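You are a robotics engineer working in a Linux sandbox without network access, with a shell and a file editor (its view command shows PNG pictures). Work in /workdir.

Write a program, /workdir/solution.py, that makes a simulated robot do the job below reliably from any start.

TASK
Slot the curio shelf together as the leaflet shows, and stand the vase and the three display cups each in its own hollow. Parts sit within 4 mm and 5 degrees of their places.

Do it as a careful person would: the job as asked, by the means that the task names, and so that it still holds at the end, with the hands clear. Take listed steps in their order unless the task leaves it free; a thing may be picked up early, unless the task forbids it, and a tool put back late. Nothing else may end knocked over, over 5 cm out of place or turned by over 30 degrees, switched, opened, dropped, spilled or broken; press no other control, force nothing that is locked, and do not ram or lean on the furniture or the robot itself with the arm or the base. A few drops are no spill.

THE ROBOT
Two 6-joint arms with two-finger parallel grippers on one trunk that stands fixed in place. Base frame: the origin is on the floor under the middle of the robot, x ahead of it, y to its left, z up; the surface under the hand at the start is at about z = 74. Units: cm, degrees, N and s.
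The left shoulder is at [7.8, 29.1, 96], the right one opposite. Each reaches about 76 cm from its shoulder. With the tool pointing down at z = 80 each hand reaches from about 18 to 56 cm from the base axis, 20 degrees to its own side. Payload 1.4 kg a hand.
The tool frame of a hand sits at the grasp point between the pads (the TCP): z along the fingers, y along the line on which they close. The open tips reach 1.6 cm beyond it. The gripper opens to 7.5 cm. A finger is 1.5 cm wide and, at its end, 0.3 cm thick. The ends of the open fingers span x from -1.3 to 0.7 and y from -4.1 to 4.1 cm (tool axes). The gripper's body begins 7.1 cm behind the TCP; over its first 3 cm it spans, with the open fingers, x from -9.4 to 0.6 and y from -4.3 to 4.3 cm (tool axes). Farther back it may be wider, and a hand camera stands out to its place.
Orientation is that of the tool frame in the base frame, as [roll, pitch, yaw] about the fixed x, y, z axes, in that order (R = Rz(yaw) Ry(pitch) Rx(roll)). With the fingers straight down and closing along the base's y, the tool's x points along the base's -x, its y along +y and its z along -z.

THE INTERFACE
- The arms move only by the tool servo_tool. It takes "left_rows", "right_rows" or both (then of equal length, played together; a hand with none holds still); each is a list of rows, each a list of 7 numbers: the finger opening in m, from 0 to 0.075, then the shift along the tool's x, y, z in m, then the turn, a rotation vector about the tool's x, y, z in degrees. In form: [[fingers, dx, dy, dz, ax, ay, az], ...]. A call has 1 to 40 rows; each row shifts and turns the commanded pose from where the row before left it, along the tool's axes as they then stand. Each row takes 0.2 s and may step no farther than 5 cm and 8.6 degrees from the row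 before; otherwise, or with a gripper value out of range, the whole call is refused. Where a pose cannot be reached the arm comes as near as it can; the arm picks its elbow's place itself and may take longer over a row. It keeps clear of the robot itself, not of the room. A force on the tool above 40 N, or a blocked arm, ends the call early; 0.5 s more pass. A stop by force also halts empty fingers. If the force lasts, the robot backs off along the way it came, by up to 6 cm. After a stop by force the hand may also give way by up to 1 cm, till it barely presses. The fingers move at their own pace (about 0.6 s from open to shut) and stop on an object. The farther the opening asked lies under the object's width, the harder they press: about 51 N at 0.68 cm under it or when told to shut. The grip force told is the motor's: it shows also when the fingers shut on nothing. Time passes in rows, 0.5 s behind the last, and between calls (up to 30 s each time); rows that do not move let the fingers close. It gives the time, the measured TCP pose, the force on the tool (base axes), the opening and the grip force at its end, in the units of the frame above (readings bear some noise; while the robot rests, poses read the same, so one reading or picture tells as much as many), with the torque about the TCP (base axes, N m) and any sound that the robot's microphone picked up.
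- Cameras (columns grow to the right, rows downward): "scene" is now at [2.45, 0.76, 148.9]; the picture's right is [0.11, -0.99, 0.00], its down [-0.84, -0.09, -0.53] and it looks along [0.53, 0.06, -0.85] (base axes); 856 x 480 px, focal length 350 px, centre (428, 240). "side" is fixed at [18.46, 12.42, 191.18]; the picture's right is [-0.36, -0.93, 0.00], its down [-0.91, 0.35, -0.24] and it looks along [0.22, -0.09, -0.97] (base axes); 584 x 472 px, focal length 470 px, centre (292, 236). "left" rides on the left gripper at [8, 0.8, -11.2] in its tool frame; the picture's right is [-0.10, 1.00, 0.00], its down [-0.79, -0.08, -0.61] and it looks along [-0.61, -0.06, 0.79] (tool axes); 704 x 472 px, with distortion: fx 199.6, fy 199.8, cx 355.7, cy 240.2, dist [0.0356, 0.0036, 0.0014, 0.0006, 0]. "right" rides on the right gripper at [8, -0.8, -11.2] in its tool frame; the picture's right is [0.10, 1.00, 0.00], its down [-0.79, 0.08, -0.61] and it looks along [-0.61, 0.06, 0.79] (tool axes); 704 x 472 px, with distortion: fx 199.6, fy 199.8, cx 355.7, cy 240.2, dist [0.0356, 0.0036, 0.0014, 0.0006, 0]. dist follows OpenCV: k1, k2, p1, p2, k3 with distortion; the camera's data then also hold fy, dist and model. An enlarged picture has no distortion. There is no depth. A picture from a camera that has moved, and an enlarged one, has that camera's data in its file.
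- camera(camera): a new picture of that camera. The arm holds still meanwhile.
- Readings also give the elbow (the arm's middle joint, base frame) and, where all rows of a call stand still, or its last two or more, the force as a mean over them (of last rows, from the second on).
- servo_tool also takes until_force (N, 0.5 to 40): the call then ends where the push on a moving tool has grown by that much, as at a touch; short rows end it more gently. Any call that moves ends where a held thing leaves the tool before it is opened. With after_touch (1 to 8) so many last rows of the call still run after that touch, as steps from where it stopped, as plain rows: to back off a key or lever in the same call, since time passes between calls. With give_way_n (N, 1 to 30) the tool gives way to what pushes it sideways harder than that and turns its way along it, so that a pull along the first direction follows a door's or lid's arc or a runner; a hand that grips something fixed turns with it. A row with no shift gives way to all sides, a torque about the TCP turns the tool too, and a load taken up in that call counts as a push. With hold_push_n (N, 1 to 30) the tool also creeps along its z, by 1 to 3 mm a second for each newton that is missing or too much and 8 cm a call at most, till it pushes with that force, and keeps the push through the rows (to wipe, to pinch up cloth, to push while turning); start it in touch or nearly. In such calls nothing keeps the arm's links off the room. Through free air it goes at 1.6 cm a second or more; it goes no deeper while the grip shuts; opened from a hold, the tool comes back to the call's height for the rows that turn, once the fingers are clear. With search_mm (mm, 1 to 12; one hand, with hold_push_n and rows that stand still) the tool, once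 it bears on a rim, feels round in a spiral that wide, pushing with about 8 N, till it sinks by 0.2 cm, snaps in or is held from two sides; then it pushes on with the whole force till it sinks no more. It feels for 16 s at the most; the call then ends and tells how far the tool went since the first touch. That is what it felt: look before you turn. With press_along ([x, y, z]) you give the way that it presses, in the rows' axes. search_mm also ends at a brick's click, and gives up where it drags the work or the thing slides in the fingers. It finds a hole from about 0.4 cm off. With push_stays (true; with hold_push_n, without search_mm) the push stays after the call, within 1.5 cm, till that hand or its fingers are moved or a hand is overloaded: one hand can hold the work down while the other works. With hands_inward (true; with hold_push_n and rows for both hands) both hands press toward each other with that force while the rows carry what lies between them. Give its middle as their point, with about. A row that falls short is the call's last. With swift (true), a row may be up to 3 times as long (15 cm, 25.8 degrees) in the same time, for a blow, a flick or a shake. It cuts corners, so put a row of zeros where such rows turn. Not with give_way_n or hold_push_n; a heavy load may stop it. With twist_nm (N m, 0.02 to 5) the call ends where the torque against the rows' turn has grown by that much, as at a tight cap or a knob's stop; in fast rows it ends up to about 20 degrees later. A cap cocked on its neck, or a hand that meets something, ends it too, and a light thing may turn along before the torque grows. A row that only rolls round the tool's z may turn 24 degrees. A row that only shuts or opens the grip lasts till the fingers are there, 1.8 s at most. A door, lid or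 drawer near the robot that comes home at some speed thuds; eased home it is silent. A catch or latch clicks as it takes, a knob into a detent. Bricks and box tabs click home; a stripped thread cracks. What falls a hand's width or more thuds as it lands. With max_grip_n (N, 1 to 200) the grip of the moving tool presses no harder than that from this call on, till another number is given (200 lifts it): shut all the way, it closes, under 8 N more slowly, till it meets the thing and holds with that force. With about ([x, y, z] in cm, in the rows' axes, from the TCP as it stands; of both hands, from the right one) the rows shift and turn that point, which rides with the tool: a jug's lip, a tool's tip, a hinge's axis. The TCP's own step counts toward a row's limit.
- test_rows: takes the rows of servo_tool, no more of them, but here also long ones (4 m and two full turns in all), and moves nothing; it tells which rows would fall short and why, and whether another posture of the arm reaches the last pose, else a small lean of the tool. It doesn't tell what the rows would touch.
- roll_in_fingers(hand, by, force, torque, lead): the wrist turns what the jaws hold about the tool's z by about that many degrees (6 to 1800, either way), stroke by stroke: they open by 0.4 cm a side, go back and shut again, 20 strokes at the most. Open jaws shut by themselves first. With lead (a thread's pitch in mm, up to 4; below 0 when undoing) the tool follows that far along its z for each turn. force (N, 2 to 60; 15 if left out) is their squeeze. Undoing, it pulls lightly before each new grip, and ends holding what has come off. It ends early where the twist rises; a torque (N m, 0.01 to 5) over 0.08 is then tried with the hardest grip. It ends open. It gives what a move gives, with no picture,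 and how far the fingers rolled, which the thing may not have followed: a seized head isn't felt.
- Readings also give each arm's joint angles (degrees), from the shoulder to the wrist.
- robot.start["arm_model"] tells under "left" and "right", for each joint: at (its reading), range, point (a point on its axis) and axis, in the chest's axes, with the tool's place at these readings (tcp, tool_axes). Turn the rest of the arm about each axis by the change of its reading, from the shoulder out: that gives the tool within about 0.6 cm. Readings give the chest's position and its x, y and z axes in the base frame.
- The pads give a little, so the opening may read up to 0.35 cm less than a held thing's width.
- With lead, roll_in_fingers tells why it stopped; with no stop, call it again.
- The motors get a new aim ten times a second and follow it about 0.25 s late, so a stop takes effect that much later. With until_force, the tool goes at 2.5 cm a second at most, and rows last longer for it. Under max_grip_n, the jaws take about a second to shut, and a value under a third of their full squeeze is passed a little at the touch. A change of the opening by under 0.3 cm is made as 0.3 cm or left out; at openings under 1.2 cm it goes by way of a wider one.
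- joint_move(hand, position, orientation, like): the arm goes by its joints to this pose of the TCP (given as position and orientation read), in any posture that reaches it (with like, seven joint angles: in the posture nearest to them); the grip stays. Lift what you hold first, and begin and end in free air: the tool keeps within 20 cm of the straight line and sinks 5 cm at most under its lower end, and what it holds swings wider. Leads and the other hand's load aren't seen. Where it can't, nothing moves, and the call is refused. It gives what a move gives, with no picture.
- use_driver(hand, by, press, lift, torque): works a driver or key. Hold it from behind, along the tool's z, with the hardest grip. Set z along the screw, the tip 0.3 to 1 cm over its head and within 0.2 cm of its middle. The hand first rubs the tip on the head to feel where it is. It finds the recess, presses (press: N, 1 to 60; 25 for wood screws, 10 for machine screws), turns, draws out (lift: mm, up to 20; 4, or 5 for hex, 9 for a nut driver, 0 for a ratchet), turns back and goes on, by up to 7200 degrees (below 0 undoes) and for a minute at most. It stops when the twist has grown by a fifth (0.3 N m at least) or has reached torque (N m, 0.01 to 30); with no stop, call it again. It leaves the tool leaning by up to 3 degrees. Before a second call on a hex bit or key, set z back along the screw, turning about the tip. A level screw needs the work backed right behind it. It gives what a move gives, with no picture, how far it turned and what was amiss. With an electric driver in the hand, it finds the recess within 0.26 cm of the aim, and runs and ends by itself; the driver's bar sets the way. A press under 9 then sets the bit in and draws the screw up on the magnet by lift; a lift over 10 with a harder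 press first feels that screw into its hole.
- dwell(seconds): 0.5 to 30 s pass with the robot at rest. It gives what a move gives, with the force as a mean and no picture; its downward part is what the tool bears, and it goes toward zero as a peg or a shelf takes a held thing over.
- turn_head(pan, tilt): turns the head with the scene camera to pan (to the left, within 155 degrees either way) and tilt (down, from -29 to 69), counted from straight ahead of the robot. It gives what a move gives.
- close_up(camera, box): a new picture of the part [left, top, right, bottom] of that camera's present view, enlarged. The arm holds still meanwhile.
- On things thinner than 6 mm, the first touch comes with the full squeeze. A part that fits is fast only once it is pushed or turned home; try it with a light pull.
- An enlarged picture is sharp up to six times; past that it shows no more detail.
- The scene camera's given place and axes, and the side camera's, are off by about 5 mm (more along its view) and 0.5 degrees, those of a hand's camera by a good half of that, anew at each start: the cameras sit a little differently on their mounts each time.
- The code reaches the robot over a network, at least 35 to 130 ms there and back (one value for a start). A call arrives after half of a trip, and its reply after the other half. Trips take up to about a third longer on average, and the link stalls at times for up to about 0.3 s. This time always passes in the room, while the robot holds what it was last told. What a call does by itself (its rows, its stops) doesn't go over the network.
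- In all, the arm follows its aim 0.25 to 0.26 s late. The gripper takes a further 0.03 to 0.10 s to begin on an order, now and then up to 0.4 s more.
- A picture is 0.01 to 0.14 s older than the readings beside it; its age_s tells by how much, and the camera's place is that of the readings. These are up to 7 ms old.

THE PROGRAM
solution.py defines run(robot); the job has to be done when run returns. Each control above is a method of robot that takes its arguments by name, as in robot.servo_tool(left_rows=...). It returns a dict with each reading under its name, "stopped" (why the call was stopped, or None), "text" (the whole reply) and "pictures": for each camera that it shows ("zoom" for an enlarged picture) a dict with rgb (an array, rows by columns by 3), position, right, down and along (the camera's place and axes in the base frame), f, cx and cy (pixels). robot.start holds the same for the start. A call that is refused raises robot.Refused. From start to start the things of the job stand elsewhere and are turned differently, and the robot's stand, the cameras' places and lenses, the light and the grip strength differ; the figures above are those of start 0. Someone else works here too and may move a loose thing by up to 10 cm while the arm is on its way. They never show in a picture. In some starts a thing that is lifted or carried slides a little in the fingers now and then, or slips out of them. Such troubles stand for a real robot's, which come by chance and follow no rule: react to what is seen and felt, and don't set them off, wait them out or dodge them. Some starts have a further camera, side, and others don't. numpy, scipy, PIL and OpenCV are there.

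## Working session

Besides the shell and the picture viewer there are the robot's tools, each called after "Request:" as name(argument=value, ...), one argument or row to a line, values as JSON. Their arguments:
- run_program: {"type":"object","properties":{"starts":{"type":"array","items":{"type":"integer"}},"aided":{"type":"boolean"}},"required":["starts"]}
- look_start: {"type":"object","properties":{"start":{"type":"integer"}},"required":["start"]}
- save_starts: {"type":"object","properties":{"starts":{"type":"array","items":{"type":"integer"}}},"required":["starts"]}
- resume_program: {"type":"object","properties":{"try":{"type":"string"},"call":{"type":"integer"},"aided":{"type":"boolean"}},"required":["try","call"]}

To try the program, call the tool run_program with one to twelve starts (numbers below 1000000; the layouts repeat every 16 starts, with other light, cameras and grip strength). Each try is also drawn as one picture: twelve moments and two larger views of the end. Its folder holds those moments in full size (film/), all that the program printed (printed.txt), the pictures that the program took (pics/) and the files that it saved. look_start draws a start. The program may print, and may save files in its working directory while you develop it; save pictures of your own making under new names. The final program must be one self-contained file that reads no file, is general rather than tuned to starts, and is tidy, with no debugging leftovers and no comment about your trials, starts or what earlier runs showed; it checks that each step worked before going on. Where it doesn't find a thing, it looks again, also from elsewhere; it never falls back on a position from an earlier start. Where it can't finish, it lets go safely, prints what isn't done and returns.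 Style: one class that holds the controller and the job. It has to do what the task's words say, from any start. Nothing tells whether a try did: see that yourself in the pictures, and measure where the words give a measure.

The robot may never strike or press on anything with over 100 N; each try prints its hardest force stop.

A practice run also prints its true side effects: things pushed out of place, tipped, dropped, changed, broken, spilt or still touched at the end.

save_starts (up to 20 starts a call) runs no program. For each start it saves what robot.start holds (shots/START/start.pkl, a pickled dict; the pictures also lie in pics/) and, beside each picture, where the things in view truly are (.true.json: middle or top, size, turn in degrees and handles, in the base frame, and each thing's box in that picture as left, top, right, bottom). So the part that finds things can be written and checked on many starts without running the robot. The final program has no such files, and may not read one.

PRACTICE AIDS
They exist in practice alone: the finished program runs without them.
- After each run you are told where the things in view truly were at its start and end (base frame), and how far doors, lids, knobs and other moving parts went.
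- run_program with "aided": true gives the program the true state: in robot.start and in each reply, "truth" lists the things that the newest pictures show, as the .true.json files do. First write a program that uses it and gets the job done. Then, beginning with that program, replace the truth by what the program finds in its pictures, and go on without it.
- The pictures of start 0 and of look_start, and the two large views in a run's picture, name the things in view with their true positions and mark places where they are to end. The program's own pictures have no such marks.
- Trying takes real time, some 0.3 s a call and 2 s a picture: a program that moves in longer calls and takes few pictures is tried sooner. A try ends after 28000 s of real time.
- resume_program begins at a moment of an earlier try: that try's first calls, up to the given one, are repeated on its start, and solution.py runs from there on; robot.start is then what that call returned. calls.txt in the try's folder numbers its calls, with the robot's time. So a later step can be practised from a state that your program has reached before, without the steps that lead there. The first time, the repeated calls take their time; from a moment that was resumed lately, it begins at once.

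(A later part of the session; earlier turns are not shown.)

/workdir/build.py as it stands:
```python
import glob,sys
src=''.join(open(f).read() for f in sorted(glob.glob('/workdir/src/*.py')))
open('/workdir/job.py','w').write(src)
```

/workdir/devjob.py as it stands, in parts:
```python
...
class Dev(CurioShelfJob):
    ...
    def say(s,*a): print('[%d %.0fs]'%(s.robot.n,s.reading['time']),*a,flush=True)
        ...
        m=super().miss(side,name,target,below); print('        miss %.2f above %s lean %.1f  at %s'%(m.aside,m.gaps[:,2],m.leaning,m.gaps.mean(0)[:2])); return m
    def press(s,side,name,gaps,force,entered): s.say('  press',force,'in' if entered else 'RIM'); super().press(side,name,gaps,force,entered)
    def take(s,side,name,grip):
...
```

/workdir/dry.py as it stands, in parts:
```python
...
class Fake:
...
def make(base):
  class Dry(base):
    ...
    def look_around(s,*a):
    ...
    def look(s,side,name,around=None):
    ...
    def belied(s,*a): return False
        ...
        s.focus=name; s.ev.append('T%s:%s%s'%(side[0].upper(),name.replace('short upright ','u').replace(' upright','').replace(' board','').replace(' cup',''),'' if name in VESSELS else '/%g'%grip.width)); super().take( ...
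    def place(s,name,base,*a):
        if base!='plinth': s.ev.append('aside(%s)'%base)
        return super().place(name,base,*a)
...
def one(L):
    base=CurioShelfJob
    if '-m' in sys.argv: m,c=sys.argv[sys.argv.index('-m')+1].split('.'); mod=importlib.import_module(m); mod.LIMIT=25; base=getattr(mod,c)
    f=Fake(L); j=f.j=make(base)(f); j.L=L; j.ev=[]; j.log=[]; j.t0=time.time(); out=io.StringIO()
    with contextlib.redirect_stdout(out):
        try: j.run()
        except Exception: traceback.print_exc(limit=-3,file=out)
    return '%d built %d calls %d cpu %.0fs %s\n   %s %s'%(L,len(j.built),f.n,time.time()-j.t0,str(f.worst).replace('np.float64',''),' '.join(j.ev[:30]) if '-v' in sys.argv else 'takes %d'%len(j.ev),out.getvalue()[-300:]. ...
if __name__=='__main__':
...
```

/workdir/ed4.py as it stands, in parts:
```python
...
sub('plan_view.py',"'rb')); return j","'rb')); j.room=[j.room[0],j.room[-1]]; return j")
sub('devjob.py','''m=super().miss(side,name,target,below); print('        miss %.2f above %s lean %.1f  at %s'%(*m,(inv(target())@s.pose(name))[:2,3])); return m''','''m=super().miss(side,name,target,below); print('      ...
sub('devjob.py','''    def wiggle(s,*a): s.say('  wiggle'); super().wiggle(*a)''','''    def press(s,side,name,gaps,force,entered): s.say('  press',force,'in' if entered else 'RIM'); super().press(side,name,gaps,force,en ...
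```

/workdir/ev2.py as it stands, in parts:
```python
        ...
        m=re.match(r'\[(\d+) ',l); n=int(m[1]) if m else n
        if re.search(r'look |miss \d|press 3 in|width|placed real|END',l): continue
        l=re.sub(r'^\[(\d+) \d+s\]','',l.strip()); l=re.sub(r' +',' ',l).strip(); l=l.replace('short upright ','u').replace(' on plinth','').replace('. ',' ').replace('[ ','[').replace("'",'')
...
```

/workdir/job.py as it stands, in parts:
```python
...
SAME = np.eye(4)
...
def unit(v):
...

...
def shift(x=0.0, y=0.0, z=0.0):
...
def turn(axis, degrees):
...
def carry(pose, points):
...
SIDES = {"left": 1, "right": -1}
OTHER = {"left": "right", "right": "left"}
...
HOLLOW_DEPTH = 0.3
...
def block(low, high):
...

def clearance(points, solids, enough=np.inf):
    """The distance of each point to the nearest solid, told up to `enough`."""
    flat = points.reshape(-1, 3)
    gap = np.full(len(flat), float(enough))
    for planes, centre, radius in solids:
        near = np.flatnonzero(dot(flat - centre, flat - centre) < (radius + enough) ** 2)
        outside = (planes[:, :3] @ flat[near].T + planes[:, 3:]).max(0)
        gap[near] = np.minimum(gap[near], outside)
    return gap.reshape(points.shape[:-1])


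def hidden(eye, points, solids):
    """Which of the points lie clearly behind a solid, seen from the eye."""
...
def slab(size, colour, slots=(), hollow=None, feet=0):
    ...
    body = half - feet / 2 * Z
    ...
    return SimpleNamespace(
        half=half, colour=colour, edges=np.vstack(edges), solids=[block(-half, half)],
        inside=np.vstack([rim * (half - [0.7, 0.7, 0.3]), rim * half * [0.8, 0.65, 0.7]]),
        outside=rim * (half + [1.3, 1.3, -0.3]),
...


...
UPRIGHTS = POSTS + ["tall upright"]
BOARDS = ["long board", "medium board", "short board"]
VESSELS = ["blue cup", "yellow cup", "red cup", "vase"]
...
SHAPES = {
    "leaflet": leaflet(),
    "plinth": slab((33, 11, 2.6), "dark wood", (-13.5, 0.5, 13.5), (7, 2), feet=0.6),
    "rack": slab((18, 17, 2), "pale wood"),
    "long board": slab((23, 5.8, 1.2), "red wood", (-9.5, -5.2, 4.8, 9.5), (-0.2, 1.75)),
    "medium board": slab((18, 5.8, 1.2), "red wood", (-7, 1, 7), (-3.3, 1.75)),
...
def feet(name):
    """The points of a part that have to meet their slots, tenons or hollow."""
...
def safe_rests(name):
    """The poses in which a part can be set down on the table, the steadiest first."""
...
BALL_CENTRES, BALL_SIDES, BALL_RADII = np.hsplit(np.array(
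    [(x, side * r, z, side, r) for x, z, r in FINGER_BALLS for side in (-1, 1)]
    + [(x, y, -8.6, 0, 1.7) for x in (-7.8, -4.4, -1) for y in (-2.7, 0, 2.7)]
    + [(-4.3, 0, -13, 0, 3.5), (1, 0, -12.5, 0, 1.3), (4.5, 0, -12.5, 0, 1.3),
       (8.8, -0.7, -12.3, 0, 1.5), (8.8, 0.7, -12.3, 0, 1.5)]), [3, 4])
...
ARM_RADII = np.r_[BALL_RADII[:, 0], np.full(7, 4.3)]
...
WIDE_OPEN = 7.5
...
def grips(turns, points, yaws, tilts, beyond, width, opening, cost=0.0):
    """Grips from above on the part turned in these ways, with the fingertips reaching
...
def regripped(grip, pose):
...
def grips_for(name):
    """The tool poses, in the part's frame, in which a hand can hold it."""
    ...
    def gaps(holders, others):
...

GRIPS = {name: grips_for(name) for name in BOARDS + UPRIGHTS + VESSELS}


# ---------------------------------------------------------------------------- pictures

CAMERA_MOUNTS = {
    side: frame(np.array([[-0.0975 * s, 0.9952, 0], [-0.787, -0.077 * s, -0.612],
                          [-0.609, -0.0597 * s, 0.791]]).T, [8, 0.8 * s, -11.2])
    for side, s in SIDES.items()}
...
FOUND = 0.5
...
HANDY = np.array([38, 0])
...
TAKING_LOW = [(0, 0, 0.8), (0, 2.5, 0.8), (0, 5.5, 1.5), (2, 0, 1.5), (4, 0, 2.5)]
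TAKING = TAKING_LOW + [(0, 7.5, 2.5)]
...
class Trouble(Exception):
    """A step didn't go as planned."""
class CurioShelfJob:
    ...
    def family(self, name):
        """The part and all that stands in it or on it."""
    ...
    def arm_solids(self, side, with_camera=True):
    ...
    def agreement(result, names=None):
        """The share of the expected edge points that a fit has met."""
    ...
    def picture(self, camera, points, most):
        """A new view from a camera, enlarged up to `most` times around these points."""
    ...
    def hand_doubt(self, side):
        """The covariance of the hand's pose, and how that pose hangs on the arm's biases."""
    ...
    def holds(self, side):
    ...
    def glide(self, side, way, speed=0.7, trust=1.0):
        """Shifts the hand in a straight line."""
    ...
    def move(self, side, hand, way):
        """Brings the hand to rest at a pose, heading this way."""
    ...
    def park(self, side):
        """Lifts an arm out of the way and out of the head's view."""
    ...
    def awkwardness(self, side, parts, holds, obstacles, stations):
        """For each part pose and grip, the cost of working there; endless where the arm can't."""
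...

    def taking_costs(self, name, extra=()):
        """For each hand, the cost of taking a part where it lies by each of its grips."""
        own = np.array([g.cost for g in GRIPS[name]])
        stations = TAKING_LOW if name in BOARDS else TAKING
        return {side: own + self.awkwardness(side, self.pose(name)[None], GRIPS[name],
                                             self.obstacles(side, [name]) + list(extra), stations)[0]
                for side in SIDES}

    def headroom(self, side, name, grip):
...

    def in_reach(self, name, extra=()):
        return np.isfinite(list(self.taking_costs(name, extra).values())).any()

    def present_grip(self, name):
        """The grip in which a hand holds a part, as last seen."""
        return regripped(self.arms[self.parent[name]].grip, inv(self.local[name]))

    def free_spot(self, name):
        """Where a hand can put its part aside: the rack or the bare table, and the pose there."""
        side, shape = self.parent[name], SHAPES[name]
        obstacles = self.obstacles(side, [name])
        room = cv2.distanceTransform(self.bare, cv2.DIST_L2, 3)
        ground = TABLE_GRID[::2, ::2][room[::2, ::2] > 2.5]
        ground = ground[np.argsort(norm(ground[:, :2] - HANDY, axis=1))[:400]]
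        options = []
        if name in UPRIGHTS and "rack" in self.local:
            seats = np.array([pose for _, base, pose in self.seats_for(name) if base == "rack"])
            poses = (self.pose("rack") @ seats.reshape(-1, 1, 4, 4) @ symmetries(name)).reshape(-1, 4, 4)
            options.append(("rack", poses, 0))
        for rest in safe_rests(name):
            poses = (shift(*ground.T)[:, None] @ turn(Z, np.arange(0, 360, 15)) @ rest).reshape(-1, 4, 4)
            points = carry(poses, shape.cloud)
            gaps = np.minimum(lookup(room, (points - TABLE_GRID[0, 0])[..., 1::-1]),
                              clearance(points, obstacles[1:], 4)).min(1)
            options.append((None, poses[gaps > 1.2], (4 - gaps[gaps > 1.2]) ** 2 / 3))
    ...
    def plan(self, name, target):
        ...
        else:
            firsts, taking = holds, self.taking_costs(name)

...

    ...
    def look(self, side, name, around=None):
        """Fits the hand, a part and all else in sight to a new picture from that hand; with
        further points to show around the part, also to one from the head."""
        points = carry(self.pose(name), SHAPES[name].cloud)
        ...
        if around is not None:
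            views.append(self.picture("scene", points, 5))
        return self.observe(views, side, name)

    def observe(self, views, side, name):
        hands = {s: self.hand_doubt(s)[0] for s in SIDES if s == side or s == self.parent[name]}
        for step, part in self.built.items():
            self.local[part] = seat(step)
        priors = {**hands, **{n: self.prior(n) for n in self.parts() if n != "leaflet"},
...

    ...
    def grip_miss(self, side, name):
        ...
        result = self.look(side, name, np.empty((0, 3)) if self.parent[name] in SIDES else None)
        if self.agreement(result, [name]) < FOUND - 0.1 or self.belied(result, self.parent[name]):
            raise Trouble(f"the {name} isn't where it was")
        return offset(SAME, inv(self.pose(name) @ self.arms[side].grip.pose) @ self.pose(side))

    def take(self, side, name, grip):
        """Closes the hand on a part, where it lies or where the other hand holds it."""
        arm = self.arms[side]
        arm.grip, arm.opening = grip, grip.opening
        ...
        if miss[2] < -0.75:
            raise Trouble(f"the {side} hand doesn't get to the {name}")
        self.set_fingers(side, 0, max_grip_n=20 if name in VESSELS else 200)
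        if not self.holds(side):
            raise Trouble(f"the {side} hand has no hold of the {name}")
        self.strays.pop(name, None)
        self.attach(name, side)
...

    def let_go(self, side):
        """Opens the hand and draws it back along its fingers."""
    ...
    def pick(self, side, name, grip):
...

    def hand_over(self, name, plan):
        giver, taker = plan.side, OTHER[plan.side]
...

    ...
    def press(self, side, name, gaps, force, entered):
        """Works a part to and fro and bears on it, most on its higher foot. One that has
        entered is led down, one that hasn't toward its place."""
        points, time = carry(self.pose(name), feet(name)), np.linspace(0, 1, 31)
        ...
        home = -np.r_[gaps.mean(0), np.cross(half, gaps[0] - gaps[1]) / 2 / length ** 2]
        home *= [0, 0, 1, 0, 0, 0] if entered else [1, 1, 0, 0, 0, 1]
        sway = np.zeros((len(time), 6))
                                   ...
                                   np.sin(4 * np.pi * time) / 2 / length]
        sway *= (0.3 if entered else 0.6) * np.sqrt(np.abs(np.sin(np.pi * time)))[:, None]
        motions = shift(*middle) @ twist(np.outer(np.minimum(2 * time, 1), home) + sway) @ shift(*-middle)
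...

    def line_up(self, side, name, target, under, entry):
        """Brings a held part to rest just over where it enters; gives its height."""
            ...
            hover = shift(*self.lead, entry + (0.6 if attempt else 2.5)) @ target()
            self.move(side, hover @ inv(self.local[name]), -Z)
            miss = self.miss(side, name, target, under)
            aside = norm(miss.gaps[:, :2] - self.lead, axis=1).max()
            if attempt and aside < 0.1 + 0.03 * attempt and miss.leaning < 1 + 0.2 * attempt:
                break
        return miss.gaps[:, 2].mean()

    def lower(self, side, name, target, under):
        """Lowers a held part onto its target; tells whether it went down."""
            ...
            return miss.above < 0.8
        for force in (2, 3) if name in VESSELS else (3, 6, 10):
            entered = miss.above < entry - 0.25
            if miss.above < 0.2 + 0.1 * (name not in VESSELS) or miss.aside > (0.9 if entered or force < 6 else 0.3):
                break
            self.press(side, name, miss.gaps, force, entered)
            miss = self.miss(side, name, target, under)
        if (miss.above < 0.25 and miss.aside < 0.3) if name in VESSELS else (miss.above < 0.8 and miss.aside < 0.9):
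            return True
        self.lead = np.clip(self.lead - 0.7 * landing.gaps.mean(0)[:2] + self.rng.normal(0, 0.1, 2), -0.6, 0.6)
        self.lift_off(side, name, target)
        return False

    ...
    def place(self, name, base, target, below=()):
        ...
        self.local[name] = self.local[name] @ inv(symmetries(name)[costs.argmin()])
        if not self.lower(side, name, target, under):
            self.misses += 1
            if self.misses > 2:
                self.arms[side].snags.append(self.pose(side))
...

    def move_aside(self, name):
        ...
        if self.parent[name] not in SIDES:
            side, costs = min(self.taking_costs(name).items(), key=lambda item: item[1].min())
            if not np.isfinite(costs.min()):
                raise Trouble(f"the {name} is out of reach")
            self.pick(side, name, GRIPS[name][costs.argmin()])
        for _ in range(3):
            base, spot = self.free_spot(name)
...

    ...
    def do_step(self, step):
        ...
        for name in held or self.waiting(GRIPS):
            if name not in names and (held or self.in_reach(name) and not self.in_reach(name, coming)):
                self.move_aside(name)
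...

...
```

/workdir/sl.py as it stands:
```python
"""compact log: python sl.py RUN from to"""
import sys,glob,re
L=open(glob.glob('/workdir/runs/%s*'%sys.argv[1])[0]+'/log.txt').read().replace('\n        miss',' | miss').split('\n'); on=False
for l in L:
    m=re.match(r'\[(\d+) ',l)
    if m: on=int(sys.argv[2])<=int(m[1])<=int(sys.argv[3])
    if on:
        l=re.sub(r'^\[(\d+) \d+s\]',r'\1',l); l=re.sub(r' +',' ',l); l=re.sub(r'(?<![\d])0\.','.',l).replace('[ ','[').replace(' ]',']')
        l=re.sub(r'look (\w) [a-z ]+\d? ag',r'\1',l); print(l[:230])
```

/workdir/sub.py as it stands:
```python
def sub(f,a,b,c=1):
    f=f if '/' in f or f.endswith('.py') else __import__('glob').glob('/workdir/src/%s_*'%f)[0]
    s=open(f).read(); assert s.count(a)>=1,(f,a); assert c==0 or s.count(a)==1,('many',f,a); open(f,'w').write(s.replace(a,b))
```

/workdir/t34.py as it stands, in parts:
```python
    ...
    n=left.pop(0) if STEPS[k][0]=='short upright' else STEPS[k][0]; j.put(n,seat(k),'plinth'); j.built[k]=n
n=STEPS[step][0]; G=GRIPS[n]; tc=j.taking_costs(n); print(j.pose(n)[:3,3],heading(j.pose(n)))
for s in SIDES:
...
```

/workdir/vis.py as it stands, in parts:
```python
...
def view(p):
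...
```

```bash
cd /workdir; python - <<'E'
from sub import sub
# shapes
sub('b','''def clearance(points, solids, enough=np.inf):''','''def padded(solids, by):
    return [(planes - [0, 0, 0, by], centre, radius + 2 * by) for planes, centre, radius in solids]


def clearance(points, solids, enough=np.inf):''')
sub('b','''        half=half, colour=colour, edges=np.vstack(edges), solids=[block(-half, half)],
''','''        half=half, colour=colour, edges=np.vstack(edges), solids=[block(-half, half)], hollow=hollow,
''')
sub('b','''GRIPS = {name: grips_for(name) for name in BOARDS + UPRIGHTS + VESSELS}
''','''GRIPS = {name: grips_for(name) for name in BOARDS + UPRIGHTS + VESSELS}
# The shut fingers set in a board's hollow, and an empty hand pointed at a spot from afar.
HOOKS = {name: grips(turn(X, [-25, 0, 25]), [(SHAPES[name].hollow[0], 0, 0.6 - HOLLOW_DEPTH)],
                     range(0, 360, 30), (-20, 0, 20, 40), 0, 0, 0) for name in BOARDS}
WATCHES = grips([SAME], [np.zeros(3)], range(0, 360, 15), (30, 45, 60), -15, WIDE_OPEN, WIDE_OPEN)
''')
# planning
sub('g','''    def taking_costs(self, name, extra=()):
        """For each hand, the cost of taking a part where it lies by each of its grips."""
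        own = np.array([g.cost for g in GRIPS[name]])
        stations = TAKING_LOW if name in BOARDS else TAKING
        return {side: own + self.awkwardness(side, self.pose(name)[None], GRIPS[name],
                                             self.obstacles(side, [name]) + list(extra), stations)[0]
                for side in SIDES}
''','''    def taking_costs(self, name, holds, extra=()):
        """For each hand, the cost of taking a part where it lies by each of these grips."""
        stations = TAKING_LOW if name in BOARDS else TAKING
        return {side: [g.cost for g in holds] + self.awkwardness(
            side, self.pose(name)[None], holds, self.obstacles(side, [name]) + list(extra), stations)[0]
                for side in SIDES}

    def easiest(self, name, holds, extra=()):
        """The hand and the grip among these that get at a part best, if any does."""
        side, costs = min(self.taking_costs(name, holds, extra).items(), key=lambda item: item[1].min())
        return (side, holds[costs.argmin()]) if np.isfinite(costs.min()) else None
''')
sub('g','''    def in_reach(self, name, extra=()):
        return np.isfinite(list(self.taking_costs(name, extra).values())).any()

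    def present_grip(self, name):
        """The grip in which a hand holds a part, as last seen."""
        return regripped(self.arms[self.parent[name]].grip, inv(self.local[name]))
''','''    def present_grip(self, name):
        """The grip in which a hand holds a part, as last seen. A vessel is let lean a little
        where that keeps the hand's camera higher than its foot."""
        pose, foot = inv(self.local[name]), shift(*feet(name)[0])
        if name in VESSELS:
            camera = carry(inv(foot) @ pose, BALL_CENTRES[-1])[0, 2] - ARM_RADII[len(BALL_CENTRES) - 1]
            pose = foot @ turn(pose[:3, 1], np.clip(4.4 * (1 - camera), 0, 10)) @ inv(foot) @ pose
        return regripped(self.arms[self.parent[name]].grip, pose)

    def watching_pose(self, side, name):
        """Where a free hand best sees the part in the other one, across that one's line of sight."""
        spot = shift(*carry(self.pose(name), feet(name)).mean(0))
        obstacles = padded(self.obstacles(side, ()) + self.arm_solids(OTHER[side]), 4)
        costs = self.awkwardness(side, spot[None], WATCHES, obstacles, [(0, 0, 0), (0, 3, 0)])[0]
        points, blinds = carry(self.pose(name), SHAPES[name].cloud), self.blinds(f"{side} camera", [name])
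        sight = unit((spot - self.pose(f"{OTHER[side]} camera"))[:3, 3])
        for k in np.flatnonzero(np.isfinite(costs)):
            eye = (spot @ WATCHES[k].pose @ CAMERA_MOUNTS[side])[:3, 3]
            costs[k] += 4 * (unit(spot[:3, 3] - eye) @ sight) ** 2 + 4 * hidden(eye, points, blinds).mean()
        return spot @ WATCHES[costs.argmin()].pose if np.isfinite(costs.min()) else None
''')
sub('g','holds, self.taking_costs(name)','holds, self.taking_costs(name, holds)')
# job
sub('h','''        """Fits the hand, a part and all else in sight to a new picture from that hand; with
        further points to show around the part, also to one from the head."""''','''        """Fits the hand, a part and all else in sight to a new picture from that hand; with
        further points to show around the part, also to those of the head and a watching hand."""''')
sub('h','''            views.append(self.picture("scene", points, 5))
''','''            views.append(self.picture("scene", points, 5))
            if not self.arms[OTHER[side]].parked and not self.family(OTHER[side]):
                views.append(self.picture(OTHER[side], points, 4))
''')
sub('h','''        hands = {s: self.hand_doubt(s)[0] for s in SIDES if s == side or s == self.parent[name]}
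''','''        hands = {s: self.hand_doubt(s)[0] for s in SIDES
                 if s in [self.parent[name]] + [self.parent[view.camera] for view in views]}
''')
sub('h','''    def take(self, side, name, grip):
        """Closes the hand on a part, where it lies or where the other hand holds it."""
        arm = self.arms[side]''','''    def approach(self, side, name, grip):
        """Brings a hand into a grip on a part, where it lies or where the other hand holds it."""
        arm = self.arms[side]''')
sub('h','''            raise Trouble(f"the {side} hand doesn't get to the {name}")
        self.set_fingers''','''            raise Trouble(f"the {side} hand doesn't get to the {name}")

    def take(self, side, name, grip):
        self.approach(side, name, grip)
        self.set_fingers''')
sub('h','''    def hand_over(self, name, plan):''','''    def draw_out(self, side, name, hook):
        """Drags a board by its hollow toward the middle of the table."""
        way = 5 * unit(np.r_[HANDY - self.pose(name)[:2, 3], 0])
        self.park(OTHER[side])
        self.approach(side, name, hook)
        self.glide(side, -0.6 * Z)
        self.glide(side, way - 0.4 * Z)
        self.let_go(side)
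        self.local[name] = shift(*way) @ self.local[name]

    def hand_over(self, name, plan):''')
sub('h','''        """Works a part to and fro and bears on it, most on its higher foot. One that has
        entered is led down, one that hasn't toward its place."""''','''        """Leads a part down, working it to and fro and bearing on it, most on its higher foot.
        One that hasn't entered is also led toward its place."""''')
sub('h','''[1, 1, 0, 0, 0, 1]''','''[1, 1, 1, 0, 0, 1]''')
sub('h','''sway *= (0.3 if entered else 0.6) * np''','''sway *= 0.3 * np''')
sub('h','''            self.move(side, hover @ inv(self.local[name]), -Z)
            miss = self.miss(side, name, target, under)
            aside = norm(miss.gaps[:, :2] - self.lead, axis=1).max()
            if attempt and aside < 0.1 + 0.03 * attempt and miss.leaning < 1 + 0.2 * attempt:
                break
        return miss.gaps[:, 2].mean()
''','''            self.move(side, hover @ self.present_grip(name).pose, -Z)
            miss = self.miss(side, name, target, under)
            aside = norm(miss.gaps[:, :2] - self.lead, axis=1).max()
            straight = name in VESSELS or miss.leaning < 1 + 0.2 * attempt
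            if attempt and straight and aside < 0.1 + 0.03 * attempt:
                break
            if under and not attempt:
                self.watch(OTHER[side], name)
        return miss.gaps[:, 2].mean()
''')
sub('h','''    def line_up(self''','''    def watch(self, side, name):
        """Points the free hand's camera at the part that the other hand holds."""
        hand = self.watching_pose(side, name)
        if hand is not None:
            self.move(side, hand, hand[:3, 2])
            self.look(side, name)

    def line_up(self''')
sub('h','''        for force in (2, 3) if name in VESSELS else (3, 6, 10):
            entered = miss.above < entry - 0.25
            if miss.above < 0.2 + 0.1 * (name not in VESSELS) or miss.aside > (0.9 if entered or force < 6 else 0.3):
                break
            self.press(side, name, miss.gaps, force, entered)
            miss = self.miss(side, name, target, under)
        if (miss.above < 0.25 and miss.aside < 0.3) if name in VESSELS else (miss.above < 0.8 and miss.aside < 0.9):
            return True
        self.lead = np.clip(self.lead - 0.7 * landing.gaps.mean(0)[:2] + self.rng.normal(0, 0.1, 2), -0.6, 0.6)
''','''        for force in () if name in VESSELS else (3, 6, 10):
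            entered = miss.above < entry - 0.25
            if miss.above < 0.3 or miss.aside > (0.9 if entered else 0.6 - 0.06 * force):
                break
            self.press(side, name, miss.gaps, force, entered)
            miss = self.miss(side, name, target, under)
        if miss.above < 0.6 and miss.aside < (0.27 if name in VESSELS else 0.9):
            return True
        self.lead = np.clip(self.lead - 0.7 * landing.gaps.mean(0)[:2] + self.rng.normal(0, 0.1, 2),
                            -0.6, 0.6)
''')
sub('h','''        if not self.lower(side, name, target, under):
''','''        if not self.lower(side, name, target, under):
            self.park(OTHER[side])
''')
sub('h','''            side, costs = min(self.taking_costs(name).items(), key=lambda item: item[1].min())
            if not np.isfinite(costs.min()):
                raise Trouble(f"the {name} is out of reach")
            self.pick(side, name, GRIPS[name][costs.argmin()])
''','''            if way := self.easiest(name, GRIPS[name]):
                self.pick(way[0], name, way[1])
            elif way := name in HOOKS and self.easiest(name, HOOKS[name]):
                self.draw_out(way[0], name, way[1])
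                return self.look_around()
            else:
                raise Trouble(f"the {name} is out of reach")
''')
sub('h','self.in_reach(name) and not self.in_reach(name, coming)','self.easiest(name, GRIPS[name]) and not self.easiest(name, GRIPS[name], coming)')
sub('dry.py',"""    def place(s,name,base,*a):""","""    def draw_out(s,side,name,hook): s.focus=name; s.ev.append('DRAW'+side[0]); super().draw_out(side,name,hook)
    def watching_pose(s,side,name):
        h=super().watching_pose(side,name); p=carry(s.pose(name),feet(name)).mean(0)
        s.ev.append('w-' if h is None else 'w%.0f'%np.degrees(np.arccos(unit(p-(h@CAMERA_MOUNTS[side])[:3,3])@unit(p-s.pose(OTHER[side]+' camera')[:3,3])))); return h
    def place(s,name,base,*a):""")
sub('dry.py',"j.ev[:30]","j.ev[:45]")
sub('t34.py',"j.taking_costs(n)","j.taking_costs(n,G)")
E
OMP_NUM_THREADS=1 timeout 570 python dry.py -v
```

```text
0 built 13 calls 215 cpu 29s {'gap': ((0.4), 138, 2, 'yellow cup', '12/16', [53.4, 10.3, 91.6], ['lower', 'line_up', 'move']), 'cargo': ((1.7), 123, 'long board', '3/16', ['lower', 'line_up', 'move'])}
   TL:u5/1.2 w75 TL:u4/1.2 w77 TR:tall/1.2 w- TL:medium/5.8 TR:medium/1.2 w90 TL:blue w70 TL:vase w- TL:u3/1.2 w77 TL:long/5.8 TR:long/1.2 w95 TL:yellow w88 TR:u1/1.2 TL:u1/1.2 w75 TR:u2/1.2 w- TL:short/5.8 TR:short/1.2 w33 TL:red w72 
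1 built 13 calls 232 cpu 31s {'gap': ((0.3), 146, 3, 'yellow cup', '12/16', [57.5, 3.3, 91.5], ['lower', 'line_up', 'move']), 'cargo': ((1.4), 106, 'short upright 1', '27/40', ['lower', 'line_up', 'move'])}
   TL:u4/1.2 w80 TR:u2/1.2 w- TR:tall/1.2 w63 TL:medium/5.8 TR:medium/1.2 w45 TL:blue w75 TL:vase w- TR:u1/1.2 TL:u1/1.2 w80 TL:long/5.8 TR:long/1.2 w35 TL:yellow w97 TR:u3/1.2 TL:u3/1.2 w80 TR:u5/1.2 TL:u5/1.2 w- TL:short/5.8 TR:short/1.2 w29 TL:red w97 
2 built 13 calls 200 cpu 23s {'gap': ((0.3), 132, 2, 'yellow cup', '12/16', [56.5, 0.5, 91.5], ['lower', 'line_up', 'move']), 'cargo': ((1.7), 95, 'short upright 3', '0/16', ['lower', 'line_up', 'move'])}
   TL:u5/1.2 w78 TR:u4/1.2 w- TR:tall/1.2 w65 TL:medium/5.8 w92 TL:blue w88 TL:vase w94 TL:u3/5.8 w95 TR:long/5.8 TL:long/1.2 w35 TL:yellow w82 TR:u2/1.2 w- TR:u1/1.2 w67 TL:short/5.8 TR:short/1.2 w42 TL:red w82 
3 built 13 calls 202 cpu 25s {'gap': ((-0.1), 153, 38, 'short upright 5', '5/18', [18.7, -28.6, 89.5], ['take', 'approach', 'move']), 'cargo': ((1.7), 114, 'long board', '3/16', ['lower', 'line_up', 'move'])}
   TL:u1/1.2 w84 TR:u2/1.2 w- TR:tall/1.2 w- TL:medium/5.8 w109 TL:blue w82 TL:vase w66 TR:u4/1.2 w- TR:long/5.8 TL:long/1.2 w97 TL:yellow w99 TL:u3/5.8 w101 TR:u5/1.2 w72 TL:short/5.8 TR:short/1.2 w49 TL:red w86 
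4 built 13 calls 208 cpu 26s {'gap': ((0.1), 191, 5, 'short board', '12/16', [56.6, 25.9, 97.5], ['lower', 'line_up', 'move']), 'cargo': ((1.4), 105, 'short upright 3', '0/16', ['lower', 'line_up', 'move'])}
   TL:u5/1.2 w- TL:u4/1.2 w72 TR:tall/1.2 TL:tall/1.2 w- TL:medium/5.8 TR:medium/1.2 w43 TL:blue w98 TL:vase w- TL:u3/1.2 w- TL:long/5.8 TR:long/1.2 w37 TL:yellow w- TL:u2/1.2 w- TR:u1/1.2 TL:u1/1.2 w- TR:short/5.8 TL:short/1.2 w- TL:red w- 
5 built 13 calls 208 cpu 25s {'gap': ((0.3), 138, 3, 'yellow cup', '12/16', [59.0, 4.3, 91.5], ['lower', 'line_up', 'move']), 'cargo': ((1.4), 101, 'short upright 3', '0/16', ['lower', 'line_up', 'move'])}
   TL:u5/1.2 w- TR:u4/1.2 w88 TR:tall/1.2 w61 TL:medium/5.8 TR:medium/1.2 w58 TL:blue w82 TL:vase w- TR:u3/1.2 w91 TL:long/5.8 TR:long/1.2 w35 TL:yellow w91 TR:u2/1.2 w78 TR:u1/1.2 w75 TL:short/5.8 TR:short/1.2 w51 TL:red w77 
6 built 13 calls 196 cpu 23s {'gap': ((0.3), 130, 2, 'yellow cup', '12/16', [55.9, 2.6, 91.5], ['lower', 'line_up', 'move']), 'cargo': ((1.6), 115, 'long board', '3/16', ['lower', 'line_up', 'move'])}
   TL:u5/1.2 w81 TR:u4/1.2 w- TR:tall/1.2 w64 TL:medium/5.8 w69 TL:blue w77 TL:vase w- TL:u3/5.8 w95 TL:long/5.8 TR:long/1.2 w92 TL:yellow w82 TR:u2/1.2 w- TR:u1/1.2 w- TL:short/5.8 TR:short/1.2 w42 TL:red w82 
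7 built 13 calls 199 cpu 25s {'gap': ((0.4), 66, 2, 'blue cup', '12/16', [53.1, 5.1, 84.4], ['lower', 'line_up', 'move']), 'cargo': ((1.4), 92, 'short upright 3', '0/16', ['lower', 'line_up', 'move'])}
   TR:u1/1.2 w- TR:u2/1.2 w93 TR:tall/1.2 w- TL:medium/5.8 w88 TL:blue w86 TL:vase w65 TR:u3/1.2 w84 TR:long/5.8 TL:long/1.2 w36 TL:yellow w95 TR:u4/1.2 w71 TR:u5/1.2 w71 TL:short/5.8 TR:short/1.2 w47 TL:red w83 
8 built 13 calls 225 cpu 32s {'gap': ((0.4), 148, 2, 'yellow cup', '12/16', [53.6, 7.6, 91.5], ['lower', 'line_up', 'move']), 'cargo': ((1.5), 109, 'short upright 1', '27/40', ['lower', 'line_up', 'move'])}
   TL:u4/1.2 w68 TL:u5/1.2 w66 TR:tall/1.2 w62 TL:medium/5.8 TR:medium/1.2 w64 TL:blue w- TL:vase w69 TR:u1/1.2 TL:u1/1.2 w81 TL:long/5.8 TR:long/1.2 w37 TL:yellow w91 TR:u3/1.2 TL:u3/1.2 w68 TR:u2/1.2 w- TL:short/5.8 TR:short/1.2 w28 TL:red w80 
9 built 13 calls 225 cpu 29s {'gap': ((0.1), 215, 38, 'red cup', '12/16', [56.6, 30.9, 75.6], ['take', 'approach', 'glide']), 'cargo': ((1.5), 114, 'short upright 3', '27/40', ['lower', 'line_up', 'move'])}
   TR:u5/1.2 TL:u5/1.2 w70 TR:u4/1.2 w- TR:tall/1.2 w61 TL:medium/5.8 TR:medium/1.2 w37 TL:blue w85 TL:vase w95 TR:u3/1.2 TL:u3/1.2 w- TL:long/5.8 TR:long/1.2 w32 TL:yellow w89 TR:u2/1.2 w- TR:u1/1.2 TL:u1/1.2 w- TL:short/5.8 TR:short/1.2 w26 TL:red w75 
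10 built 13 calls 203 cpu 24s {'gap': ((0.3), 133, 2, 'yellow cup', '12/16', [55.2, 0.0, 91.5], ['lower', 'line_up', 'move']), 'cargo': ((1.4), 95, 'short upright 1', '0/16', ['lower', 'line_up', 'move'])}
   TL:u5/5.8 w106 TR:u4/1.2 w82 TR:tall/1.2 w- TL:medium/5.8 w103 TL:blue w86 TL:vase w70 TR:u1/1.2 w84 TR:long/5.8 TL:long/1.2 w33 TL:yellow w93 TR:u3/1.2 w84 TR:u2/1.2 w69 TL:short/5.8 TR:short/1.2 w44 TL:red w80 
11 built 13 calls 209 cpu 29s {'gap': ((0.1), 50, 2, 'long board', '12/16', [40.5, 14.4, 74.2], ['lower', 'line_up', 'move']), 'cargo': ((1.6), 50, 'long board', '1/16', ['lower', 'line_up', 'move'])}
   TL:u1/1.2 w75 TR:u3/1.2 w- TR:tall/1.2 w- TL:long/1.35 aside(None) TL:medium/5.8 w119 TL:blue w68 TL:vase w74 TL:u2/1.2 w75 TL:long/5.8 TR:long/1.2 w41 TL:yellow w98 TR:u5/1.2 w- TR:u4/1.2 w- TL:short/5.8 TR:short/1.2 w35 TL:red w74 
12 built 13 calls 217 cpu 28s {'gap': ((0.0), 51, 1, 'medium board', '12/16', [35.3, 22.7, 74.2], ['lower', 'line_up', 'move']), 'cargo': ((1.7), 101, 'short upright 3', '0/16', ['lower', 'line_up', 'move'])}
   TR:u4/1.2 w72 TR:u1/1.2 w- TR:tall/1.2 w- TL:medium/5.8 aside(None) TL:medium/5.8 w117 TL:blue w82 TL:vase w- TR:u3/1.2 w- TL:long/5.8 TR:long/1.2 w37 TL:yellow w95 TR:u2/1.2 w- TL:u5/5.8 w114 DRAWr TL:short/5.8 TR:short/1.2 w38 TL:red w100 
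13 built 13 calls 202 cpu 25s {'gap': ((0.3), 134, 3, 'yellow cup', '12/16', [60.3, 9.7, 91.5], ['lower', 'line_up', 'move']), 'cargo': ((0.6), 162, 'short upright 1', '2/15', ['lower', 'sink', 'sink'])}
   TL:u5/1.2 w72 TL:u4/1.2 w- TR:tall/1.2 w- TL:medium/5.8 TR:medium/1.2 w49 TL:blue w69 TL:vase w- TL:u3/1.2 w75 TL:long/5.8 TR:long/1.2 w- TL:yellow w91 TL:u2/1.2 w75 TR:u1/1.2 w- TL:short/5.8 TR:short/1.2 w34 TL:red w91 
14 built 13 calls 207 cpu 27s {'gap': ((-0.0), 51, 2, 'medium board', '12/16', [33.0, 9.9, 74.1], ['lower', 'line_up', 'move']), 'cargo': ((1.7), 104, 'short upright 3', '0/16', ['lower', 'line_up', 'move'])}
   TR:u5/1.2 w82 TR:u4/1.2 w- TR:tall/1.2 w- TL:medium/5.8 aside(None) TL:medium/5.8 w92 TL:blue w93 TL:vase w- TR:u3/1.2 w84 TL:long/5.8 w100 TL:yellow w84 TR:u2/1.2 w- TL:u1/1.2 w78 TL:short/5.8 TR:short/1.2 w35 TL:red w75 
15 built 13 calls 192 cpu 22s {'gap': ((0.4), 121, 3, 'yellow cup', '12/16', [53.2, 6.1, 91.6], ['lower', 'line_up', 'move']), 'cargo': ((0.2), 183, 'red cup', '0/15', ['do_step', 'pick', 'glide'])}
   TL:u5/1.2 w75 TR:u4/1.2 w- TR:tall/1.2 w- TL:medium/5.8 w67 TL:blue w86 TL:vase w69 TR:u3/1.2 w- TL:long/5.8 w90 TL:yellow w95 TR:u2/1.2 w85 TR:u1/1.2 w69 TL:short/5.8 TR:short/1.2 w45 TL:red w97 
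```

```bash
cd /workdir; python - <<'E'
from sub import sub
sub('b','''WATCHES = grips([SAME], [np.zeros(3)], range(0, 360, 15), (30, 45, 60), -15, WIDE_OPEN, WIDE_OPEN)
''','''WATCHES = [grip for distance in (15, 22, 32) for grip in grips(
    [SAME], [np.zeros(3)], range(0, 360, 15), (20, 35, 50, 65), -distance, WIDE_OPEN, WIDE_OPEN)]
''')
sub('g','''            eye = (spot @ WATCHES[k].pose @ CAMERA_MOUNTS[side])[:3, 3]
            costs[k] += 4 * (unit(spot[:3, 3] - eye) @ sight) ** 2 + 4 * hidden(eye, points, blinds).mean()
''','''            eye = (WATCHES[k].pose @ CAMERA_MOUNTS[side])[:3, 3]
            costs[k] += (4 * (unit(eye) @ sight) ** 2 + norm(eye) / 25
                         + 4 * hidden(spot[:3, 3] + eye, points, blinds).mean())
''')
sub('h','views.append(self.picture(OTHER[side], points, 4))','views.append(self.picture(OTHER[side], points, 5))')
sub('dry.py',"[:3,3])))); return h","[:3,3])))+'/%.0f'%norm(p-h[:3,3])); return h")
E
OMP_NUM_THREADS=1 timeout 570 python dry.py -v 0 3 4 9 11 13 15 12 | grep -o "^[0-9]* built.*cpu [0-9]*s\|'gap': (([-0-9.]*), [0-9]*, [0-9]*\|'cargo': (([-0-9.]*)\| w[-0-9/]*" | tr '\n' ' ' | sed 's/ \([0-9]* built\)/\n\1/g'
```

```text
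0 built 13 calls 221 cpu 30s 'gap': ((0.4), 142, 2 'cargo': ((1.7)  w77/17  w74/24  w67/24  w79/17  w72/17  w68/17  w79/17  w94/17  w75/17  w77/17  w58/24  w32/17  w74/17
3 built 13 calls 208 cpu 25s 'gap': ((-0.1), 159, 38 'cargo': ((1.7)  w71/24  w72/24  w70/24  w112/17  w85/17  w79/24  w48/24  w82/24  w88/17  w103/17  w63/17  w48/17  w88/17
4 built 13 calls 226 cpu 29s 'gap': ((0.1), 206, 5 'cargo': ((1.4)  w56/34  w59/24  w68/24  w55/17  w87/17  w55/24  w74/17  w48/24  w69/17  w74/17  w61/24  w26/34  w69/24
9 built 13 calls 233 cpu 29s 'gap': ((0.1), 223, 38 'cargo': ((1.5)  w72/17  w63/24  w71/24  w50/34  w87/17  w64/24  w74/24  w35/24  w90/17  w63/24  w63/24  w35/17  w75/17
11 built 13 calls 217 cpu 30s 'gap': ((0.1), 54, 2 'cargo': ((1.6)  w76/17  w60/24  w69/24  w107/24  w70/17  w66/17  w76/17  w50/24  w100/17  w35/34  w60/24  w33/17  w90/17
13 built 13 calls 212 cpu 28s 'gap': ((0.3), 142, 3 'cargo': ((0.6)  w62/17  w74/34  w69/24  w56/17  w71/17  w72/24  w77/17  w83/24  w92/17  w77/17  w58/24  w32/17  w92/17
15 built 13 calls 198 cpu 25s 'gap': ((0.4), 127, 3 'cargo': ((0.2)  w64/17  w69/24  w67/24  w72/17  w89/17  w72/17  w84/17  w92/17  w83/17  w86/17  w71/17  w57/17  w85/17
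12 built 13 calls 225 cpu 30s 'gap': ((0.0), 53, 1 'cargo': ((1.7)  w75/17  w76/17  w-  w87/24  w85/17  w51/24  w76/17  w61/17  w85/17  w79/17  w116/17  w36/17  w102/17 
```

```bash
cd /workdir; grep -B3 "isn't where it was" runs/022_*/log.txt | cut -c1-200 | sed 's/runs.022_start//; s/.log.txt//'
```

```text
56-[10 29s]   look l short upright 4 ag 0.88/0.85 hand [-0.04  0.97 -0.36] 3.0° part [ 0.01  0.01 -0.  ] 0.1°
56-[12 33s]   look l short upright 4 ag 0.80/0.82 hand [ 0.01  0.08 -0.01] 0.2° part [-0.01 -0.    0.  ] 0.2°
56-[14 37s]   look l short upright 4 ag 0.00/0.74 hand [ 0.   -0.06  0.02] 0.1° part [0. 0. 0.] 0.0°
56:Setback: the short upright 4 isn't where it was.
--
56-[227 466s]   look l short upright 2 ag 0.70/0.74 hand [0.06 0.04 0.1 ] 0.2° part [ 0.    0.01 -0.  ] 0.0°
56-[229 470s]   look l short upright 2 ag 0.80/0.79 hand [-0.    0.04 -0.  ] 0.0° part [ 0.03  0.   -0.  ] 0.1°
56-[231 475s]   look l short upright 2 ag 0.78/0.56 hand [-0.21  0.28 -0.39] 0.7° part [0.01 0.24 0.23] 2.2°
56:Setback: the short upright 2 isn't where it was.
--
57-[236 477s] TAKE right short upright 2 w 1.2 at [0.   0.52 2.01] q [ -5.  23. 146. -49.  88.   2.]
57-[238 486s]   look r short upright 2 ag 0.77/0.79 hand [-0.06  0.   -0.02] 0.3° part [ 0.    0.01 -0.01] 0.1°
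57-[240 490s]   look r short upright 2 ag 0.00/0.73 hand [-0.04 -0.02 -0.07] 0.2° part [0. 0. 0.] 0.0°
57:Setback: the short upright 2 isn't where it was.
--
57-[548 1128s]   look l short board ag 0.89/0.88 hand [-0.19 -0.23 -0.18] 1.0° part [-0.06 -0.1  -0.  ] 0.2°
57-   ** call 549 short shelf board at [ 43.1 -10.7  74.6] -85.0 nearest known [ 37.2 -12.1  74.6]
57-[550 1133s]   look l short board ag 0.04/0.25 hand [-0.01 -0.01 -0.03] 0.1° part [ 0.    0.03 -0.  ] 0.0°
57:Setback: the short board isn't where it was.
--
59-   ** call 270 long shelf board at [38.7  8.7 74.6] 93.0 nearest known [42.   3.6 75.1]
59-[271 533s]   look l long board ag 0.40/0.68 hand [0.11 0.02 0.08] 0.4° part [-3.22 -0.27 -0.  ] 2.2°
59-[273 537s]   look l long board ag 0.38/0.67 hand [-0.03  0.04 -0.03] 0.1° part [-0.01  0.01 -0.  ] 0.1°
59:Setback: the long board isn't where it was.
```

```bash
cd /workdir; python rp.py 022_start56 14 231; cp v/a.png v/b.png; python rp.py 022_start57 240; python - <<'E'
import cv2,numpy as np
a=cv2.imread('/workdir/v/b.png'); b=cv2.imread('/workdir/v/a.png'); im=np.hstack([a[:472,:1408],b[:472,:704]]); cv2.imwrite('/workdir/v/a.png',cv2.resize(im,None,fx=.75,fy=.75,interpolation=cv2.INTER_AREA))
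E
python sl.py 022_start56 225 245 | cut -c1-150
```

```text
225 l .86/.79 hand [-.37 .15 -.46] .7° part [.01 .01 -.] .1°
227 l .70/.74 hand [.06 .04 .1] .2° part [. .01 -.] .0°
229 l .80/.79 hand [-. .04 -.] .0° part [.03 . -.] .1°
231 l .78/.56 hand [-.21 .28 -.39] .7° part [.01 .24 .23] 2.2°
Setback: the short upright 2 isn't where it was.
238 SURVEY 1s missing [] built 6 off {}
238 TAKE left short upright 2 w 1.2 at [. .52 2.01] q [60. 74. 34. 46. 144. 62.]
240 l .72/.75 hand [-.26 .01 -.47] .4° part [-.11 -.06 -.18] 2.4°
242 l .78/.80 hand [-.03 .07 -.33] .5° part [-.02 . -.01] .1°
244 l .75/.75 hand [-.08 -.05 .03] .1° part [.01 -. -.] .2°
 ** call 245 short upright at [45.8 -15.9 79.] -77.0 nearest known [45.6 -15.3 79.]
245 width 1.14 58.3
```

View /workdir/v/a.png

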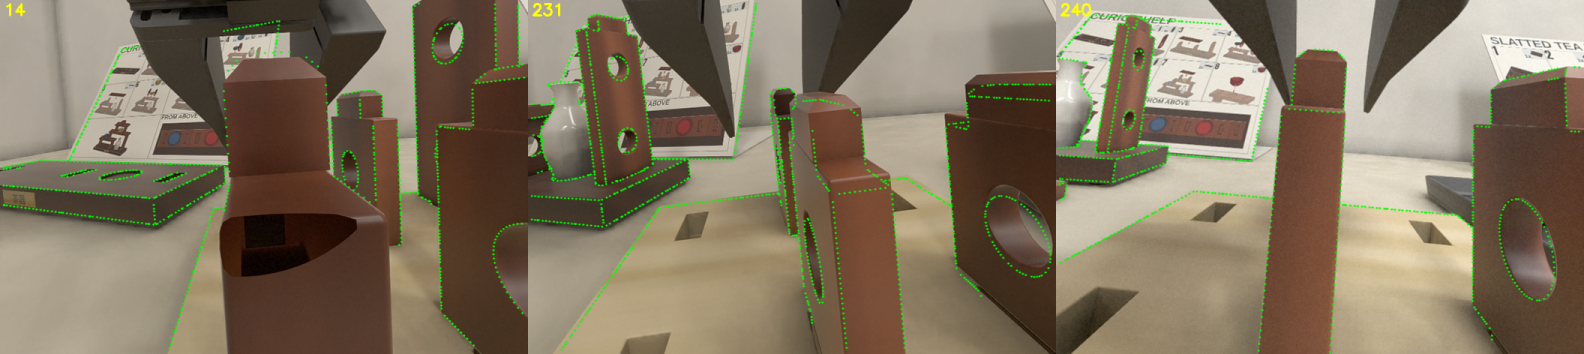

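```bash
cd /workdir; python - <<'E'
from sub import sub
sub('h','''        if self.agreement(result, [name]) < FOUND - 0.1 or self.belied(result, self.parent[name]):
''','''        base = self.parent[name]
        if (self.belied(result, name) or self.belied(result, base)
                or self.agreement(result, self.family(base or name)) < FOUND - 0.1):
''')
sub('g','''        """Where a hand can put its part aside: the rack or the bare table, and the pose there."""''',
'''        """Where a hand can put its part aside: the rack or the bare table, and the pose there.
        As a last resort the part is set down the way it hangs from the hand."""''')
sub('g','''        for rest in safe_rests(name):
''','''        hanging = turn(Y, 180) @ self.local[name]
        for rest in safe_rests(name) + [shift(z=-carry(hanging, shape.cloud)[:, 2].min()) @ hanging]:
''')
sub('devjob.py',"""    def press(s,""","""    def watch(s,side,name): s.say('  watch',side); super().watch(side,name)
    def draw_out(s,side,name,hook): s.say('DRAW',side,name); super().draw_out(side,name,hook)
    def press(s,""")
sub('ev2.py',"look |miss","look |watch |miss")
E
OMP_NUM_THREADS=1 timeout 570 python dry.py 4 12 | cut -c1-100; cat solution.py
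```

```text
4 built 13 calls 226 cpu 29s {'gap': ((0.1), 206, 5, 'short board', '12/16', [56.6, 25.9, 97.5], ['l
   takes 31 
12 built 13 calls 225 cpu 29s {'gap': ((0.0), 53, 1, 'medium board', '12/16', [35.3, 22.7, 74.2], ['
   takes 31 
import sys,contextlib; sys.path.insert(0,'/workdir')
import devjob
def run(robot):
    with open('log.txt','w') as f, contextlib.redirect_stdout(f): devjob.run(robot)
    print(''.join(open('log.txt').readlines()[-4:]))
```

```bash
cd /workdir; OMP_NUM_THREADS=1 timeout 300 python seq.py 022_start52
```

```text
022_start52{'left': 0.23, 'right': -0.33} 14 mean [-0.06  0.    0.    0.73] rms [0.09 0.05 0.05] >.2: 0
```

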